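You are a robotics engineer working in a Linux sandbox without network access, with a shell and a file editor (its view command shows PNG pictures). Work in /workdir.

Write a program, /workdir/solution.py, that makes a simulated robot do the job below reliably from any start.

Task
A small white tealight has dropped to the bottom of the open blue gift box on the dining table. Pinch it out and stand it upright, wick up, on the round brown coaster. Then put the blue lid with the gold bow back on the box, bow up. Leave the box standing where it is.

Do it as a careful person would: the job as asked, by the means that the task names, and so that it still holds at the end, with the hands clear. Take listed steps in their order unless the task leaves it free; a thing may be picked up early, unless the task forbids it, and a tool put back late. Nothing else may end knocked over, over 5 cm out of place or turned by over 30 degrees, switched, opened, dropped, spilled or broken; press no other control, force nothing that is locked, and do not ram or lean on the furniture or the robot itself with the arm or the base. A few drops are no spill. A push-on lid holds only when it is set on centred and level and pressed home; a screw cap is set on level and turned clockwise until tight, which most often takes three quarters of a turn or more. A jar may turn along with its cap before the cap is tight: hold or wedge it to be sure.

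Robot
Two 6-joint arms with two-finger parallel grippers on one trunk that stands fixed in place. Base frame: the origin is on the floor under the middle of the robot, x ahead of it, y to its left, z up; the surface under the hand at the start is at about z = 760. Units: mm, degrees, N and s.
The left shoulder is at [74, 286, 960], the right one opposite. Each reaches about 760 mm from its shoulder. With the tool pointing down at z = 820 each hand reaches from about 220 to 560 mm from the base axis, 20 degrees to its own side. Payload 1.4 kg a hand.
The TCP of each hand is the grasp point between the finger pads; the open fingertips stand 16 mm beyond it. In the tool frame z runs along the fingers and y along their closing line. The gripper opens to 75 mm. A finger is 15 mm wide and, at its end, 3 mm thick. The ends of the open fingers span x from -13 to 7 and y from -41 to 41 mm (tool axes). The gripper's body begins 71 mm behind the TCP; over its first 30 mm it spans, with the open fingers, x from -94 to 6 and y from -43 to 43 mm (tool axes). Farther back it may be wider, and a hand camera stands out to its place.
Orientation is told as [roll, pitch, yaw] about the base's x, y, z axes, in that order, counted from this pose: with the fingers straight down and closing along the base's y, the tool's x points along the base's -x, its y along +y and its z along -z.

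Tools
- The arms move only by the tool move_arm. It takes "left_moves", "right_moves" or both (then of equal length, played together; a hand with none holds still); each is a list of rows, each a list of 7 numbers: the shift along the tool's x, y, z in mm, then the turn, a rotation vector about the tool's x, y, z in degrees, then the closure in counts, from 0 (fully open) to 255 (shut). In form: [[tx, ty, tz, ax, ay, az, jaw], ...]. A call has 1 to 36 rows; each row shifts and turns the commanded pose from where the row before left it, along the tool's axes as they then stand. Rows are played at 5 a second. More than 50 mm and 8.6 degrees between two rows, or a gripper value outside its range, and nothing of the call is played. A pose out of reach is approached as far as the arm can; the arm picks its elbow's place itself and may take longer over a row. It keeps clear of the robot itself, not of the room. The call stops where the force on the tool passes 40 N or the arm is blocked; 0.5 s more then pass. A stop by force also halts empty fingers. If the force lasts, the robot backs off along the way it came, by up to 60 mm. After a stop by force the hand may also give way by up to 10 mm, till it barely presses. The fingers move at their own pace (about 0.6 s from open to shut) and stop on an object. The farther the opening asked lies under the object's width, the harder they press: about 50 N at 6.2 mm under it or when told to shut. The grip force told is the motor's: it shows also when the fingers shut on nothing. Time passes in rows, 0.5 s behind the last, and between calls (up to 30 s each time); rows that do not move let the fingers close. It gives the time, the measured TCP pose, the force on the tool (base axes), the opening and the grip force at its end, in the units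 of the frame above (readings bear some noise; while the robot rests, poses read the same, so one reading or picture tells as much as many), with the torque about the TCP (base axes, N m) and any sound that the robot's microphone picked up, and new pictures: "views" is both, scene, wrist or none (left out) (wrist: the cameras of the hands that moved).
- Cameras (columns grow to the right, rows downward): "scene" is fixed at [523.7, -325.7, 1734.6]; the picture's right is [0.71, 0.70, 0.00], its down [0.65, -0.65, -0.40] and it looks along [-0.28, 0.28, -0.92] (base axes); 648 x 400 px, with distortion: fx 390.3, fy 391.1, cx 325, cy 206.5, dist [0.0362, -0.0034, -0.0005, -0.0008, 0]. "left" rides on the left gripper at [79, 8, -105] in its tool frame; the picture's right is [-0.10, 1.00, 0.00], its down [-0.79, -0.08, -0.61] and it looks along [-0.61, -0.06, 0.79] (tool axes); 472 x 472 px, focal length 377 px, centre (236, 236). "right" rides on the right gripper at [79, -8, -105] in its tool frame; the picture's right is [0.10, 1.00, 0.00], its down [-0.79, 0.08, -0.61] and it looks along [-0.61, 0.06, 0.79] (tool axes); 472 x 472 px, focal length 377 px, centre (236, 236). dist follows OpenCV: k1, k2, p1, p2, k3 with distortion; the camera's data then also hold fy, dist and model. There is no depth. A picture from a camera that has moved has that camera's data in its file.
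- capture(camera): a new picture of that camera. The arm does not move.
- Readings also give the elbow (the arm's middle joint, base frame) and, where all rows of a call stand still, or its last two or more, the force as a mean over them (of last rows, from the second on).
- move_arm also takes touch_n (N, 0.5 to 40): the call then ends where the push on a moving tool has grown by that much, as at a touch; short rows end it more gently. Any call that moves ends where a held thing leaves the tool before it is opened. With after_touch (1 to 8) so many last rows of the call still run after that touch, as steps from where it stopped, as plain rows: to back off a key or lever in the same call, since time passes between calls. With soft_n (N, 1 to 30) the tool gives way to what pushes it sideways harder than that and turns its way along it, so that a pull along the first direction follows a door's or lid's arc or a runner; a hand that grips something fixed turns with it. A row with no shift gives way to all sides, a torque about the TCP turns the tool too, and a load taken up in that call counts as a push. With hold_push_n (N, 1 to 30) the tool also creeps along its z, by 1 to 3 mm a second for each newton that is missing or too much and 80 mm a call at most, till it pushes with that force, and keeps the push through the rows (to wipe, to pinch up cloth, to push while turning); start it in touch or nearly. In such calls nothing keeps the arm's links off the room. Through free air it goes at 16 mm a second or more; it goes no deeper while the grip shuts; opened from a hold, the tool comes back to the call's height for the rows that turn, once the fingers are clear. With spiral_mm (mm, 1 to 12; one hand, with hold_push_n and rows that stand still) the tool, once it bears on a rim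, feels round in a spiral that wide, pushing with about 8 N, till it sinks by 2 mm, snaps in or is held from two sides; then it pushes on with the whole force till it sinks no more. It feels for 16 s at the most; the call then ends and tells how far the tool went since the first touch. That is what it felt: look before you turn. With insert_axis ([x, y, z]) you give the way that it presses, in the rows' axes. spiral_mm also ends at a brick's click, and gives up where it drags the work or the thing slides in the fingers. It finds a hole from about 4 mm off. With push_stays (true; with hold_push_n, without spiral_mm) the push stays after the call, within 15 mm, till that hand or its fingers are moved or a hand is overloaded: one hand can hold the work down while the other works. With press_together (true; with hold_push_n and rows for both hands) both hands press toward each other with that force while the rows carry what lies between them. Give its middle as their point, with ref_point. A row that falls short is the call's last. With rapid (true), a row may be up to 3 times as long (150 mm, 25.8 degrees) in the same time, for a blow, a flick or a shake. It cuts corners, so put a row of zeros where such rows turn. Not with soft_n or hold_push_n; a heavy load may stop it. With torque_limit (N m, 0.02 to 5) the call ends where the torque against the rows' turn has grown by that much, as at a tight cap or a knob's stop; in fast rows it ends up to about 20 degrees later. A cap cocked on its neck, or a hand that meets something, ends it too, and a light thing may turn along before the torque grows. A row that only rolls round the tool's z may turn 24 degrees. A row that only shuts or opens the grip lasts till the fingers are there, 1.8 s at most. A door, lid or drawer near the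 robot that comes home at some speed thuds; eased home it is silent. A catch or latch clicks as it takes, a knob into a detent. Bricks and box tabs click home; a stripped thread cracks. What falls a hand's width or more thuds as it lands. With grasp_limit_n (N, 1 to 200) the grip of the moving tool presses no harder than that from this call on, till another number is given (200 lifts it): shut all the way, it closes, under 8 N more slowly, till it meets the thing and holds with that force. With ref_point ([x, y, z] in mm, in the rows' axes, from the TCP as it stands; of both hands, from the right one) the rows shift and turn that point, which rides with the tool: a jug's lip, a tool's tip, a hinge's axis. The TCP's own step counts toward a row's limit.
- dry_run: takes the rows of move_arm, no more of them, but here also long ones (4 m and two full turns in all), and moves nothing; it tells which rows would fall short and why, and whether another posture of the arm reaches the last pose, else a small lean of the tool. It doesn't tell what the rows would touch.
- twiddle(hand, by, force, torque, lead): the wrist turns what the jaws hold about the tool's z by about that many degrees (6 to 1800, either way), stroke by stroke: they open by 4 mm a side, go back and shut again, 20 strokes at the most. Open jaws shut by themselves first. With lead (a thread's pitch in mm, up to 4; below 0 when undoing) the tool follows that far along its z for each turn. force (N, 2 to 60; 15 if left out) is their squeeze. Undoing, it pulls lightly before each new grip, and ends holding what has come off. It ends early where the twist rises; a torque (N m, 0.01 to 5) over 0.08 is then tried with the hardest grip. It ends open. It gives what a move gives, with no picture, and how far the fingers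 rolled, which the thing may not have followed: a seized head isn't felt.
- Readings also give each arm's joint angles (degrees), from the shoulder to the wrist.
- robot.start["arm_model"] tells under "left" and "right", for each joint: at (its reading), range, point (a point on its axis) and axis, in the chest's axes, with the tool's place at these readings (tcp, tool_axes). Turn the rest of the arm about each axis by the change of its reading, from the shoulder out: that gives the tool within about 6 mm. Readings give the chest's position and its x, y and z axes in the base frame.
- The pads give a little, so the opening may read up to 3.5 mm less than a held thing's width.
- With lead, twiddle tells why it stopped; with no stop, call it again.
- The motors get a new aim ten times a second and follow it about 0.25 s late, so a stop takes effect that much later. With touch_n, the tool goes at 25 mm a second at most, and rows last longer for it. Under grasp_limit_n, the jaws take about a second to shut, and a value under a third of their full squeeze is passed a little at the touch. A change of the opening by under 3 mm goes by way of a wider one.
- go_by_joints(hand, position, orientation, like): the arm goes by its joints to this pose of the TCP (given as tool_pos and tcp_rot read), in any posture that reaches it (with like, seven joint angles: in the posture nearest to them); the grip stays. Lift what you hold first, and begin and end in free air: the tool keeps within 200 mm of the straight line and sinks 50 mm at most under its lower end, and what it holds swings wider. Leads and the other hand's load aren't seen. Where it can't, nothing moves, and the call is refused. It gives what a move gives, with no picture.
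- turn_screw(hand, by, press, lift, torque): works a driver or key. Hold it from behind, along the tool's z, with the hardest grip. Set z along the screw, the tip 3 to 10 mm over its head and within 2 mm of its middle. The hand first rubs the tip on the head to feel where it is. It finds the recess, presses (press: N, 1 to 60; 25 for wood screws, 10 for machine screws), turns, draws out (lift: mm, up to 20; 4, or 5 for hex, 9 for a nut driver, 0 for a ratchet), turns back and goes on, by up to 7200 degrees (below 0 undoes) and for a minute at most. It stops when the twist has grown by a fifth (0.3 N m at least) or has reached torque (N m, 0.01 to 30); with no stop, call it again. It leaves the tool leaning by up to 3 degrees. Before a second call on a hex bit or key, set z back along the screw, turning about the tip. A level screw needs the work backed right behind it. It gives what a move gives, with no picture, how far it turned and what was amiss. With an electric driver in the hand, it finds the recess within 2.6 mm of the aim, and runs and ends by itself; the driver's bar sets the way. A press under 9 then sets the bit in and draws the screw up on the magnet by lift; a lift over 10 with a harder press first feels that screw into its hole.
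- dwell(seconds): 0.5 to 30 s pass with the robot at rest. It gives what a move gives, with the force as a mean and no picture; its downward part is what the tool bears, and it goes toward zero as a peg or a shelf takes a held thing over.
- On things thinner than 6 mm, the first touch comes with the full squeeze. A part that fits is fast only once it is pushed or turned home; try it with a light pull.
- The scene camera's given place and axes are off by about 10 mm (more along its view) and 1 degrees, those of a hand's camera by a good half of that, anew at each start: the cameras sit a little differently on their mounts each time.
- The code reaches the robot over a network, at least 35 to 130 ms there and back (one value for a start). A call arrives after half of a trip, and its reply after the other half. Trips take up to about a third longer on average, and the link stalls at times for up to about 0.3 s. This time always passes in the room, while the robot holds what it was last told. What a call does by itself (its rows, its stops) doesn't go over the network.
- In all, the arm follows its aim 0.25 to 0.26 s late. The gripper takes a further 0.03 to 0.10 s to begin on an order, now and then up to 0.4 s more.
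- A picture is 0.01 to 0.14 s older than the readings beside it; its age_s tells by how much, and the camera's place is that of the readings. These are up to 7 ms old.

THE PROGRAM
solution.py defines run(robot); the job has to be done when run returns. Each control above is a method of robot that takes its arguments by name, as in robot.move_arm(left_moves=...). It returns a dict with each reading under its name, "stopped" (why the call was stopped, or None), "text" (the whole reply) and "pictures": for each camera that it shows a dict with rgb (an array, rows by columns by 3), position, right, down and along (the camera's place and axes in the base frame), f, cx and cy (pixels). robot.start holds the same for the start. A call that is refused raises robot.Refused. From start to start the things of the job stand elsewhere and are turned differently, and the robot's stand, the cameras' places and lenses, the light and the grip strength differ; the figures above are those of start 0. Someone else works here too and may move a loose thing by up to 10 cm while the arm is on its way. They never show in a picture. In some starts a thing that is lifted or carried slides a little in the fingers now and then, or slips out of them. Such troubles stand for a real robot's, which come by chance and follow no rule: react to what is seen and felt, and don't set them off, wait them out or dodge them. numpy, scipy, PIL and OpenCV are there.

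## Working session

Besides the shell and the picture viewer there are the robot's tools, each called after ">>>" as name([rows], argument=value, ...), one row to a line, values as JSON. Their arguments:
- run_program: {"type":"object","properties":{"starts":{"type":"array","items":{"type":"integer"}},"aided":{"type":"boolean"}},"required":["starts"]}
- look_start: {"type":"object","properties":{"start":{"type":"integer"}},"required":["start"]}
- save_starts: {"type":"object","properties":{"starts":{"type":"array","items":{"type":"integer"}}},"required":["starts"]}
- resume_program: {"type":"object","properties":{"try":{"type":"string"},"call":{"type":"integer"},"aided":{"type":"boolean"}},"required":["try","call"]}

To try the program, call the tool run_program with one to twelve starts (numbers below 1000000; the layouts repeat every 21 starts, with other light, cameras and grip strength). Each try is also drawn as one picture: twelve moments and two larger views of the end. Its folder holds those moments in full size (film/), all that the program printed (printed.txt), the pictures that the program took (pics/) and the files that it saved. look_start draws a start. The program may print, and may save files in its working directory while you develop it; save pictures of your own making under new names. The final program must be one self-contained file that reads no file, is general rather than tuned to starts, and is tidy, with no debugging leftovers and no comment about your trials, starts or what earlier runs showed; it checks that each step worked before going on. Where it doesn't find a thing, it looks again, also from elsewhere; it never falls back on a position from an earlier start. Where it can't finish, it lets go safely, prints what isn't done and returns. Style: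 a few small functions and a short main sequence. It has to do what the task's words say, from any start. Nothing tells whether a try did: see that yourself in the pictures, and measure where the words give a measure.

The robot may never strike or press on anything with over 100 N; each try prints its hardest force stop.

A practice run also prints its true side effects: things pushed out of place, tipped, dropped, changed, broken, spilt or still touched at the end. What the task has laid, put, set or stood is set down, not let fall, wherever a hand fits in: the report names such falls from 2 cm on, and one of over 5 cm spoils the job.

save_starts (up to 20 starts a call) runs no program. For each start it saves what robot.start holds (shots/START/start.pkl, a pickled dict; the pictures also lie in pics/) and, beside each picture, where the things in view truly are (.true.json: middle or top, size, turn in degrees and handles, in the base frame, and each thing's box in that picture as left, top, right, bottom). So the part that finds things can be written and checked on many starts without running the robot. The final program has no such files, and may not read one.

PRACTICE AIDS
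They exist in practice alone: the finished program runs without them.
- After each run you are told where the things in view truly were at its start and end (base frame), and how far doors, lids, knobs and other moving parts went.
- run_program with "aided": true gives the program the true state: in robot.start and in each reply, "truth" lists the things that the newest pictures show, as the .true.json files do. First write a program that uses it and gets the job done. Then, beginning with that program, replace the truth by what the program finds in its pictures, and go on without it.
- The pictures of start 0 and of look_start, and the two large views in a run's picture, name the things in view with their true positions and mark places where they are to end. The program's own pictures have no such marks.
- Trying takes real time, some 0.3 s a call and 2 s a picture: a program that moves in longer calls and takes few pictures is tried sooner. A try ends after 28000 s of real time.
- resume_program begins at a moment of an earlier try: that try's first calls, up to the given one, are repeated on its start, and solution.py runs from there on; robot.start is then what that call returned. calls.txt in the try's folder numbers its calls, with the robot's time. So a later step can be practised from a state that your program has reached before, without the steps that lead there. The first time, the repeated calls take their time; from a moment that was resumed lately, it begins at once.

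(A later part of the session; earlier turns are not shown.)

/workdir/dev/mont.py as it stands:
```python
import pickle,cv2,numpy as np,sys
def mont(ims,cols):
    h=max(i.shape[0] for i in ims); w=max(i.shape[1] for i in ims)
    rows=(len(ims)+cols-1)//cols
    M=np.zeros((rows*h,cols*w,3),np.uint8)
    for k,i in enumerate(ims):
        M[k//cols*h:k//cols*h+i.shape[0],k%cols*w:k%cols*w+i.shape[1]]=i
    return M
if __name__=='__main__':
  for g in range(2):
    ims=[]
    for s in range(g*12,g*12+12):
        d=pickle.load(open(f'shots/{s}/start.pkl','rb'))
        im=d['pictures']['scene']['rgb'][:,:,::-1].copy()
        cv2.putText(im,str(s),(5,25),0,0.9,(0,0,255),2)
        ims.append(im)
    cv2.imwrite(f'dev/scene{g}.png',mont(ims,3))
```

```bash
cd /workdir; ls; ls dev runs; cat dev/vis.py dev/kin.py dev/hand.py
```

```text
dev
pics
runs
shots
solution.py
start0
dev:
a.png
base.py
e1.py
e2.py
hand.py
kin.py
mont.py
pics.py
scene0.png
scene1.png
t1.py
t2.py
t3.py
t4.py
t5.py
vis.py
w.png
w1.png

runs:
003_start0
004_start0
005_start7
005_start8
import numpy as np, cv2
from scipy.spatial.transform import Rotation as Rot
from scipy.ndimage import map_coordinates

def frame(R=np.eye(3), p=(0,0,0)):
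    T=np.eye(4); T[:3,:3]=R; T[:3,3]=p; return T
def apply(T,P): return np.asarray(P,float)@T[:3,:3].T+T[:3,3]
inv=np.linalg.inv
def rz(d): return Rot.from_euler('z',d,degrees=True).as_matrix()
def twist(x): return frame(Rot.from_rotvec(x[3:],degrees=True).as_matrix(),x[:3])
def untwist(T): return np.r_[T[:3,3],Rot.from_matrix(T[:3,:3]).as_rotvec(degrees=True)]
class View:
    def __init__(s,pic):
        s.rgb=pic['rgb'].astype(np.float32)
        s.T=frame(Rot.from_matrix(np.array([pic['right'],pic['down'],pic['along']]).T).as_matrix(),pic['position'])
        s.f=np.array([pic['f'],pic.get('fy',pic['f'])]); s.c=np.array([pic['cx'],pic['cy']])-0.5
        s.dist=pic.get('dist')
        s.blue=s.rgb[...,2]-s.rgb[...,0]
    def pix(s,P):
        q=P[...,:2]/np.maximum(P[...,2:],1)
        if s.dist is not None:
            k1,k2,p1,p2,k3=s.dist; x,y=q[...,0],q[...,1]; r=np.minimum(x*x+y*y,3)
            g=1+r*(k1+r*(k2+r*k3))
            q=np.stack([x*g+2*p1*x*y+p2*(r+2*x*x),y*g+p1*(r+2*y*y)+2*p2*x*y],-1)
        return q*s.f+s.c
def seg(a,b,out,r=0,n=14,trim=0.04):
    a,b=np.array(a,float),np.array(b,float); t=np.linspace(trim,1-trim,n)[:,None]
    d=(b-a)/np.linalg.norm(b-a)
    return np.c_[a+t*(b-a),np.tile(np.r_[d,out,r],(n,1))]
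BOX=dict(w=64.5,h=97.,t=0.5,rb=8.)
def box_edges(eye,D=BOX):
    w,h,t,rb=D['w'],D['h'],D['t'],D['rb']; E=[]; Z=np.array([0,0,1.])
    for k in range(4):
        n=rz(90*k)[:,0]; s=rz(90*k)[:,1]
        front=eye@n>w; nxt=eye@s>w
        if front:
            E.append(seg(w*(n-s),w*(n+s),-Z))
            E.append(seg((w-t)*(n-s)+h*Z,(w-t)*(n+s)+h*Z,Z-n))
        else: E.append(seg(w*(n-s)+h*Z,w*(n+s)+h*Z,n+Z*(eye@n<w-150),n=14))
        if front!=nxt: E.append(seg(w*(n+s),w*(n+s)+h*Z,n+s,n=10))
    return np.vstack(E)
LID=dict(w=69.2,h=29.7,r=2.5,rc=5.9,rb=9.2,e=0.55)
def lid_edges(eye,D=LID):
    w,h,r,rc,rb,e=[D[k] for k in 'w h r rc rb e'.split()]; E=[]; Z=np.array([0,0,1.])
    for k in range(4):
        n=rz(90*k)[:,0]; s=rz(90*k)[:,1]
        front=eye@n>w; nxt=eye@s>w
        for g in (-1,1):
            a,b=g*s*(w-6),g*s*(rb+3 if k%2 else 0)
            if front: E.append(seg(w*n+a,w*n+b,n-Z,n=7))
            else: E.append(seg((w-r)*n+a+(h-r)*Z,(w-r)*n+b+(h-r)*Z,n+Z,r,n=7))
            if k%2:
                E.append(seg(g*rb*s+n*(w-3)+(h+e)*Z,g*rb*s+n*25+(h+e)*Z,-g*s,n=5))
                if front: E.append(seg(g*rb*s+n*(w+e),g*rb*s+n*(w+e)+(h-3)*Z,-g*s,n=3,trim=.15))
        if front!=nxt: E.append(seg((w-rc)*(n+s),(w-rc)*(n+s)+(h-3)*Z,n+s,rc,n=4,trim=.15))
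    return np.vstack(E)
def outline(E,eye):
    P,d,out,r=E[:,:3],E[:,3:6],E[:,6:9],E[:,9:]
    n=np.cross(d,P-eye); n/=np.linalg.norm(n,axis=1,keepdims=True)
    n*=np.sign((n*out).sum(1,keepdims=True))
    return P+r*n,d,n
def measure(v,T,P,d,n,reach,img=None,least=10):
    img=v.blue if img is None else img
    u=v.pix(apply(T,P)); t=v.pix(apply(T,P+d))-u; t/=np.linalg.norm(t,axis=1,keepdims=True)+1e-9
    m=t[:,::-1]*[1,-1]; m*=np.sign((m*(v.pix(apply(T,P+n))-u)).sum(1,keepdims=True))
    k=np.arange(-reach-1.5,reach+1.6,0.5)
    q=u[:,None,None]+k[:,None,None]*m[:,None,None]+np.arange(-2,3)[:,None]*t[:,None,None]
    prof=map_coordinates(img,[q[...,1],q[...,0]],order=1,cval=np.nan).mean(2)
    g=np.nan_to_num(prof[:,:-4]+prof[:,1:-3]-prof[:,3:-1]-prof[:,4:])/3; k=k[2:-2]
    peak=(g[:,1:-1]>=g[:,:-2])&(g[:,1:-1]>g[:,2:])
    sc=peak*g[:,1:-1]*np.exp(-0.5*(k[1:-1]/reach)**2)
    j=sc.argmax(1)+1; i=np.arange(len(P))
    a,b,c=g[i,j-1],g[i,j],g[i,j+1]
    off=k[j]+0.25*(a-c)/np.minimum(a-2*b+c,-1e-6)
    ok=(sc.max(1)>0)&(b>least)
    H,W=img.shape
    inside=(u[:,0]>2)&(u[:,0]<W-3)&(u[:,1]>2)&(u[:,1]<H-3)
    return u+off[:,None]*m,m,ok&inside,inside
def fit(v,T,edges,sig=(30,30,30,5,5,5),reaches=(16,12,8,5,3,2,2)):
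    T0=T; sig=np.array(sig,float)
    for reach in reaches:
        eye=inv(T)[:3,3]; P,d,n=outline(edges(eye),eye)
        q,m,ok,ins=measure(v,T,P,d,n,reach)
        res=lambda T:((v.pix(apply(T,P))-q)*m).sum(1)
        for it in range(4):
            r=res(T); J=np.stack([(res(T@twist(e*.01))-r)/.01 for e in np.eye(6)],1)
            s=max(reach/4,0.4); w=ok/(1+(r/s)**2)**2/s**2
            x=untwist(inv(T0)@T)
            A=J.T@(J*w[:,None])+np.diag(sig**-2)
            T=T@twist(-np.linalg.solve(A,J.T@(w*r)+x/sig**2))
    r=res(T)
    return T,dict(r=r,ok=ok,ins=ins,q=q,u=v.pix(apply(T,P)),good=(ok&(abs(r)<1)).sum()/max(ins.sum(),1),sd=np.sqrt(np.diag(inv(A))),rms=np.sqrt(np.mean(r[ok&(abs(r)<1.5)]**2)))
def draw(v,infos,z=2):
    im=cv2.resize(v.rgb[...,::-1].astype(np.uint8),None,fx=z,fy=z,interpolation=cv2.INTER_CUBIC)
    for I in infos:
        for u,ok,r in zip(I['u'],I['ok'],I['r']):
            if abs(u).max()<5000: cv2.circle(im,tuple(int(x) for x in ((u+.5)*z-.5)*16),24,(0,255,0) if ok and abs(r)<1 else (0,0,255),-1,cv2.LINE_AA,4)
    return im
import numpy as np
from scipy.spatial.transform import Rotation as Rot
class Kin:
    def __init__(s,start,hand):
        m=start['arm_model'][hand]; chest=np.array(start['chest position'])
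        P=np.array(m['point'])+chest; A=np.array(m['axis']); q=np.array(m['at'])
        R=np.array(m['tool_axes']).T; tcp=np.array(m['tcp'])+chest
        s.side=-A[0,2]; s.base=np.r_[P[0,:2],P[1,2]]; s.off=np.linalg.norm(P[1]-s.base)
        s.l=np.linalg.norm(P[3]-P[1]),np.linalg.norm(P[4]-P[3])
        W=P[5]+A[5]*((P[6]-P[5])@A[5]); s.hand=np.linalg.norm(W-P[4]); s.W=R.T@(W-tcp)
        s.bend=q[3]-np.degrees(np.arccos((P[3]-P[1])@(P[4]-P[3])/s.l[0]/s.l[1]))
        s.range=np.array(m['range'])[[0,1,3,4,5,6]]
    def solve(s,p,R):
        W=p+R@s.W-s.base; a=np.arctan2(W[1],W[0]); L=Rot.from_euler('z',-a).as_matrix()@R
        pitch=np.arctan2(L[0,2],L[2,2]); sway=np.arcsin(L[1,2])
        r=np.hypot(*W[:2])-s.off-s.hand*np.sin(pitch); z=W[2]-s.hand*np.cos(pitch)
        d=np.hypot(r,z); l1,l2=s.l
        e=np.arccos(np.clip((d*d-l1*l1-l2*l2)/(2*l1*l2),-1,1))
        sh=np.arctan2(r,z)-np.arctan2(l2*np.sin(e),l1+l2*np.cos(e))
        roll=np.arctan2(L[1,0],L[1,1])
        q=np.degrees([-s.side*a,sh,e,0,np.pi/2+s.side*sway,s.side*roll*-1]); q[2]+=s.bend
        q[3]=np.degrees(pitch)%360-q[1]-q[2]
        return q,l1+l2-d
import pickle
R0=np.diag([-1.,1,-1])
np.set_printoptions(precision=1,suppress=True,linewidth=200)
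def aim(p,yaw,t): return frame(Rot.from_euler('ZY',[yaw,-t],degrees=True).as_matrix()@R0,p)
FING=np.vstack([seg(np.array(a)*[1,g,1],np.array(b)*[1,g,1],[0,g*o,0],n=n,trim=.15) for g in (-1,1) for a,b,o,n in [((5,37.5,16),(-6.2,37.5,16),-1,4),((-6.2,37.5,16),(-25.8,37.95,-5.2),-1,10),((5,40.4,16.5),(4.9,45.3,-10.35),1,10),((4.9,45.3,-10.35),(5,51.7,-26),1,8)]])
LOG=[]
class Hand:
    def __init__(s,robot,name,state):
        s.r=robot;s.n=name;s.st=state;s.kin=Kin(robot.start,name);s.dR=np.eye(3);s.dp=np.zeros(3);s.jaw=0
        v=View(robot.start['pictures'][name]); s.nom=s.mount=inv(s.read())@v.T; s.q=0; s.calib(v); s.cmd=s.read(); s.trace=[]
    def calib(s,v):
        old=v.blue; v.blue=-(2*v.rgb.max(2)-v.rgb.min(2)); o=s.nom[:3,3]
        for d in [(0,0,0),(0,0,7),(0,0,-7),(0,0,-14),(0,0,14),(0,5,0),(0,-5,0),(5,0,0),(-5,0,0)]:
            if s.q>.95: break
            T,i=fit(v,frame(p=d)@inv(s.nom)@frame(p=o),lambda e:FING-np.r_[o,np.zeros(7)],sig=(8,8,8,.6,.6,.6),reaches=(20,16,12,8,5,3,2))
            if i['good']>s.q: s.q,s.mount=i['good'],inv(T@frame(p=-o)); print(s.n,'mount',s.q,s.mount[:3,3])
        v.blue=old
    def read(s): return frame(Rot.from_euler('xyz',s.st[s.n+'_tcp_rot'],degrees=True).as_matrix()@R0,s.st[s.n+'_tool_pos'])
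    def pose(s):
        T=s.read(); return frame(s.dR@T[:3,:3],T[:3,3]+s.dp)
    def call(s,rows,tag='',**k):
        rep=s.r.move_arm(**{s.n+'_moves':[[float(x) for x in r] for r in rows]},**k); s.st.update(rep); LOG.append((tag,rep))
        if 'out of reach' in rep['text'] or rep['stopped']: print('   !!',rep['stopped'],[l for l in rep['text'].split('\n') if 'reach' in l])
        return rep
    def send(s,C,tag='',step=35,extra=0,**k):
        A=s.cmd; p=C[:3,3]-A[:3,3]; rv=Rot.from_matrix(A[:3,:3].T@C[:3,:3]).as_rotvec(degrees=True)
        n=int(max(1,np.ceil(np.linalg.norm(p)/step),np.ceil(np.linalg.norm(rv)/8)))
        R=A[:3,:3]; rows=[]
        for i in range(n): rows.append([*(R.T@p/n),*(rv/n),s.jaw]); R=R@Rot.from_rotvec(rv/n,degrees=True).as_matrix()
        rep=s.call(rows+[[0]*6+[s.jaw]]*extra,tag,**k); s.cmd=s.read() if rep['stopped'] or 'out of reach' in rep['text'] else C
        s.trace.append((tag,s.cmd,s.read(),rep['clock'],rep[s.n+'_force']))
        return rep
    def move(s,T,tag='',settle=1,**k):
        G=frame(s.dR.T@T[:3,:3],T[:3,3]-s.dp); C=G
        for it in range(settle+1):
            rep=s.send(C,tag,**k); Q=s.read(); e=Q[:3,3]-G[:3,3]
            print(' ',tag,s.n,'t',rep['clock'],'err',e,Rot.from_matrix(Q[:3,:3]@G[:3,:3].T).as_rotvec(degrees=True),'F',rep[s.n+'_force'],'w',rep[s.n+'_grip_width'])
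            if rep['stopped'] or np.linalg.norm(e)<.8: break
            C=frame(G[:3,:3]@Q[:3,:3].T@C[:3,:3],C[:3,3]-e)
        return rep
    def grip(s,w,**k):
        s.jaw=round(255*(1-w/75)); rep=s.call([[0]*6+[s.jaw]],'grip',**k); print('  grip',rep[s.n+'_grip_width'],rep[s.n+'_gripper_force'],rep[s.n+'_force']); return rep
    def look(s,tag='look'):
        rep=s.r.capture(camera=s.n); s.st['truth']=rep.get('truth'); v=View(rep['pictures'][s.n])
        if s.jaw==0: s.calib(v)
        v.T=s.pose()@s.mount
        LOG.append((tag,rep,v.T,s.pose())); return v
    def sync(s,To,ed,tag=''):
        v=s.look(tag); T,i=max((fit(v,frame(p=d)@inv(v.T)@To,ed,reaches=(30,24,16,12,8,5,3,2,2)) for d in [(0,0,0),(12,0,0),(-12,0,0),(0,12,0),(0,-12,0)]),key=lambda x:x[1]['good'])
        Tt=To@inv(T)@inv(s.mount); A=s.read(); s.dR=Tt[:3,:3]@A[:3,:3].T; s.dp=Tt[:3,3]-A[:3,3]
        print('sync',tag,s.n,'good %.2f'%i['good'],s.dp,Rot.from_matrix(s.dR).as_rotvec(degrees=True))
def tr(st,name): return [x for x in st['truth'] if x['name']==name and 'centre' in x][0]
def show(st,*names):
    for x in st['truth']:
        if x['name'] in names and 'centre' in x: print('    TRUE',x['name'],x['centre'],x['yaw'],x['tilt'],x['foot_top_z'])
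```

```bash
cd /workdir; cat dev/e2.py; grep -E "CONFIG|PROBE" runs/005_start8/printed.txt
```

```text
def run(robot):
  st=dict(robot.start); L,R=Hand(robot,'left',st),Hand(robot,'right',st); out=[]
  try:
    b=np.array([*tr(st,'gift box')['centre'][:2],0]); Tb=frame(p=b+[0,0,760]); c=np.array([*tr(st,'coaster')['centre'][:2],0])
    H,O=(R,L) if b[1]<50 else (L,R)
    O.move(aim([300,330*O.kin.side,960],0,15),'park',0)
    H.move(aim(b+[-60,0,920],0,15),'look',0); H.sync(Tb,box_edges)
    rng=np.random.default_rng(0); G=aim(b+[-60,0,920],0,30)
    for i in range(60):
        a=[1,3,8][i%3]; C=frame(Rot.from_rotvec(rng.normal(size=3)*a*.2,degrees=True).as_matrix()@H.cmd[:3,:3] if i%10 else G[:3,:3],(H.cmd[:3,3]+rng.normal(size=3)*a if i%10 else G[:3,3]))
        H.send(C,'rand')
        if i%5==0:
            for j in range(2): H.send(C,'wait',extra=2)
        if 10<i<30: H.sync(Tb,box_edges)
    H.move(aim(b+[-20,0,905],0,20),'look',0); H.sync(Tb,box_edges)
    H.jaw=round(255*(1-52/75))
    H.move(aim(b+[-4,0,880],0,28),'pre',1)
    H.move(aim(b+[-4,0,830],0,28),'down',1,touch_n=15)
    H.move(aim(b+[-4,0,784],0,28),'down',1,touch_n=15); H.look(); show(st,'tealight','gift box')
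    H.grip(0)
    H.move(aim(b+[-4,0,900],0,28),'up',0); H.look(); show(st,'tealight','gift box')
    if st[H.n+'_grip_width']>20:
        H.move(aim(c+[-4,0,900],0,28),'over',0); H.look()
        H.move(aim(c+[-4,0,820],0,28),'over',1); H.look(); show(st,'tealight')
        H.move(aim(c+[-4,0,780],0,28),'set',0,touch_n=8); H.look(); show(st,'tealight')
        H.grip(55); H.look(); show(st,'tealight')
        H.move(aim(c+[-4,0,900],0,28),'up',0); H.look(); show(st,'tealight','coaster')
        for t,w,z,x0,pushes in [(28,50,784,-4,[(0,30),(0,-30),(25,0),(-30,0)]),(28,0,797,0,[(0,45),(0,-45),(-35,0),(45,0)]),(10,50,786,-30,[(0,30),(0,-30),(0,0),(-65,0)]),(0,0,797,-40,[(0,50),(0,-50),(-10,0),(-70,0)]),(38,0,797,5,[(-15,0),(45,0)])]:
            H.jaw=round(255*(1-w/75)); print('CONFIG',t,w,z)
            H.move(aim(b+[x0,0,890],0,max(t,15)),'in',0); H.move(aim(b+[x0,0,850],0,t),'in',0); H.move(aim(b+[x0,0,z],0,t),'in',1,touch_n=12)
            for d in pushes:
                H.move(aim(b+[*d,z],0,t),'push',0,touch_n=15); P=H.pose(); H.look(); x=tr(st,'gift box'); nb=np.array([*x['centre'][:2],0])
                print('   PROBE',d,'tcp-box',P[:3,3]-nb,'box moved',nb-b,x['yaw'],x['tilt']); b=nb
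                H.move(aim(b+[x0,0,z],0,t),'back',0)
            H.move(aim(b+[x0,0,850],0,t),'out',0); H.move(aim(b+[x0,0,890],0,max(t,15)),'out',0)
  finally: pickle.dump((L.trace,R.trace),open('trace.pkl','wb')); pickle.dump(LOG,open('log.pkl','wb'))
CONFIG 28 50 784
   PROBE (0, 30) tcp-box [ -1.7  15.8 786. ] box moved [ 1. 13.  0.] -91.0 0
   PROBE (0, -30) tcp-box [ -1.5 -11.5 780.8] box moved [  2. -16.   0.] -90.0 0
   PROBE (25, 0) tcp-box [ 25.4  -0.  788.5] box moved [0. 0. 0.] -90.0 0
   PROBE (-30, 0) tcp-box [-19.7  -1.1 780.8] box moved [-9.  0.  0.] -91.0 0
CONFIG 28 0 797
   PROBE (0, 45) tcp-box [  2.2  30.7 800.2] box moved [-3. 10.  0.] -94.0 0
   PROBE (0, -45) tcp-box [  5.6 -21.5 792.2] box moved [ -8. -23.   0.] -85.0 0
   PROBE (-35, 0) tcp-box [-24.2   0.4 793.4] box moved [-10.  -3.   0.] -88.0 0
   PROBE (45, 0) tcp-box [ 32.4  -1.5 799. ] box moved [11.  3.  0.] -90.0 0
CONFIG 10 50 786
   PROBE (0, 30) tcp-box [-13.8  13.7 789.8] box moved [14. 14.  0.] -91.0 0
   PROBE (0, -30) tcp-box [ -9.8 -12.5 791.3] box moved [  8. -15.   0.] -88.0 0
   PROBE (0, 0) tcp-box [ -7.7  -0.2 791.3] box moved [7. 3. 0.] -90.0 1
   PROBE (-65, 0) tcp-box [-45.4   0.1 783.2] box moved [-18.  -1.   0.] -90.0 0
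CONFIG 0 0 797
   PROBE (0, 50) tcp-box [-32.6  33.4 799.1] box moved [32. 14.  0.] -90.0 0
   PROBE (0, -50) tcp-box [-15.4 -36.1 804.1] box moved [ 15. -10.   0.] -90.0 0
   PROBE (-10, 0) tcp-box [-23.9   0.7 801.8] box moved [1. 0. 0.] -89.0 0
   PROBE (-70, 0) tcp-box [-57.2  -3.8 792.1] box moved [-15.   0.   0.] -90.0 0
CONFIG 38 0 797
   PROBE (-15, 0) tcp-box [ -9.8  -1.9 791.5] box moved [-8. -1.  0.] -91.0 0
   PROBE (45, 0) tcp-box [ 41.1  -0.5 800.3] box moved [0. 0. 0.] -91.0 0
```

```bash
cd /workdir; python -c "
import json
d=json.load(open('shots/0/pics/000_scene.true.json'))
for x in (d if isinstance(d,list) else d.get('things',d)): print(x)
"; ls shots/0/pics; cat dev/e1.py; cat dev/pics.py; cat dev/t4.py
```

```text
{'name': 'tealight', 'centre': [470.0, -127.0, 772.0], 'size': [38.0, 38.0, 17.0], 'yaw': -90.0, 'tilt': 0, 'foot_top_z': [764.0, 781.0], 'box': [351, 287, 367, 304]}
{'name': 'coaster', 'top': [329.0, -381.0, 766.0], 'size': [80.0, 80.0], 'yaw': 41.0}
{'name': 'box lid', 'centre': [334.0, 157.0, 786.0], 'size': [139.0, 139.0, 52.0], 'yaw': 117.0, 'tilt': 0, 'foot_top_z': [760.0, 812.0], 'box': [361, 163, 423, 216]}
{'name': 'gift box', 'centre': [470.0, -127.0, 808.0], 'size': [131.0, 131.0, 97.0], 'yaw': -90.0, 'tilt': 0, 'foot_top_z': [760.0, 857.0], 'box': [321, 250, 403, 336]}
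{'name': 'napkin ring', 'centre': [320.0, -247.0, 774.0], 'size': [46.0, 46.0, 28.0], 'yaw': -90.0, 'tilt': 0, 'foot_top_z': [760.0, 788.0]}
{'name': 'coaster', 'centre': [329.0, -381.0, 763.0], 'size': [100.0, 100.0, 6.0], 'yaw': 41.0, 'tilt': 0, 'foot_top_z': [760.0, 766.0], 'box': [220, 310, 264, 355]}
000_left.json
000_left.png
000_left.true.json
000_right.json
000_right.png
000_right.true.json
000_scene.json
000_scene.png
000_scene.true.json
def run(robot):
  try:
    st=dict(robot.start); L,R=Hand(robot,'left',st),Hand(robot,'right',st)
    b=np.array([*tr(st,'gift box')['centre'][:2],0]); Tb=frame(p=b+[0,0,760]); l=tr(st,'box lid'); Tl=frame(rz(l['yaw']),[*l['centre'][:2],760]); c=np.array([*tr(st,'coaster')['centre'][:2],0])
    L.move(aim([300,330,960],-20,15),'park',0)
    R.move(aim(b+[-50,0,930],0,8),'look',0); R.sync(Tb,box_edges)
    R.move(aim(b+[-20,0,905],0,20),'look',0); R.sync(Tb,box_edges)
    R.jaw=round(255*(1-56/75))
    R.move(aim(b+[-6,0,880],0,28),'pre',3); R.look()
    L.move(aim(b+[-20,230,920],-90,30),'obs',0); L.sync(Tb,box_edges)
    R.move(aim(b+[-4,0,830],0,28),'down',2,touch_n=15); L.look()
    R.move(aim(b+[-4,0,784],0,28),'down',2,touch_n=15); L.look(); R.look(); show(st,'tealight','gift box')
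    R.grip(0); R.look(); show(st,'tealight','gift box')
    R.move(aim(b+[-4,0,900],0,28),'up',0); R.look(); L.look(); show(st,'tealight','gift box')
    R.move(aim(c+[-4,0,900],0,28),'over',0); R.look()
    R.move(aim(c+[-4,0,820],0,28),'over',1); R.look(); show(st,'tealight')
    R.move(aim(c+[-4,0,780],0,28),'set',0,touch_n=8); R.look(); show(st,'tealight')
    R.grip(60); R.look(); show(st,'tealight')
    R.move(aim(c+[-4,0,900],0,15),'up',0); R.look(); show(st,'tealight','coaster')
    R.grip(75)
    ly=l['yaw']-180; lp=Tl[:3,3]*[1,1,0]; f=rz(ly)[:,0]
    L.move(aim(lp-60*f+[0,0,920],ly,10),'look',0); L.sync(Tl,lid_edges)
    L.move(aim(lp-40*f+[0,0,860],ly,30),'look',0); L.sync(Tl,lid_edges)
    R.move(aim([360,-120,900],90,40),'obs',0); R.sync(Tl,lid_edges)
    L.jaw=round(255*(1-45/75))
    L.move(aim(lp-7*f+[0,0,850],ly,30),'pre',2); L.sync(Tl,lid_edges)
    L.move(aim(lp-7*f+[0,0,810],ly,30),'down',2,touch_n=15); L.look(); R.look(); show(st,'box lid')
    L.grip(0); L.look(); R.look(); show(st,'box lid')
    L.move(aim(lp-7*f+[0,0,880],ly,30),'up',0); L.look(); R.look(); show(st,'box lid')
    L.move(aim(lp+[0,-30,880],-40,30),'up',0); L.look(); R.look(); show(st,'box lid')
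  finally: pickle.dump(LOG,open('log.pkl','wb'))
import sys,glob; sys.path.insert(0,'dev')
from mont import *
d=sys.argv[1]; a,b=int(sys.argv[2]),int(sys.argv[3]); ims=[]
for f in sorted(glob.glob(f'runs/{d}*/pics/*.png'))[a:b]:
    im=cv2.imread(f)
    if 'scene' not in f: im=im[::-1,::-1].copy()
    else: im=cv2.resize(im,None,fx=472/648,fy=472/648,interpolation=cv2.INTER_AREA)
    cv2.putText(im,f.split('/')[-1],(5,25),0,0.7,(0,0,255),2); ims.append(im)
cv2.imwrite('dev/w.png',mont(ims,4))
import sys,pickle,json; sys.path.insert(0,'dev')
from base import *; from kin import *
st=pickle.load(open('shots/0/start.pkl','rb')); K={h:Kin(st,h) for h in ('left','right')}
def marg(h,p,yaw,t):
    q,s=K[h].solve(np.array(p,float),tilt(yaw,t)); r=K[h].range
    return min(s,(q-r[:,0]).min()*2 if s>0 else 99,(r[:,1]-q).min()*2 if s>0 else 99)
for s in range(21):
    T={x['name']:x for x in json.load(open(f'shots/{s}/pics/000_scene.true.json'))['things'] if 'centre' in x}
    b=T['gift box']['centre'][:2]; l=T['box lid']['centre'][:2]; ly=T['box lid']['yaw']; c=T['coaster']['centre'][:2]
    o=[]
    for h in K:
        o.append((h[0],[int(min(marg(h,[*b,785],0,28),marg(h,[*b,900],0,28))),int(max(min(marg(h,[*c,785],y,28),marg(h,[*c,850],y,28)) for y in range(-90,91,15)))]))
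    print(s,'tea',o,end=' lid ')
    for t in (0,15,25,35,45):
        best=max((min(max(min(marg(h,[*l,z],ly+k,t) for z in (800,880)) for k in (0,180)),max(min(marg(h,[*b,z],k,t) for z in (870,920)) for k in (0,90,-90))),h) for h in K)
        print(t,best[1][0],int(best[0]),end=' | ')
    print()
```

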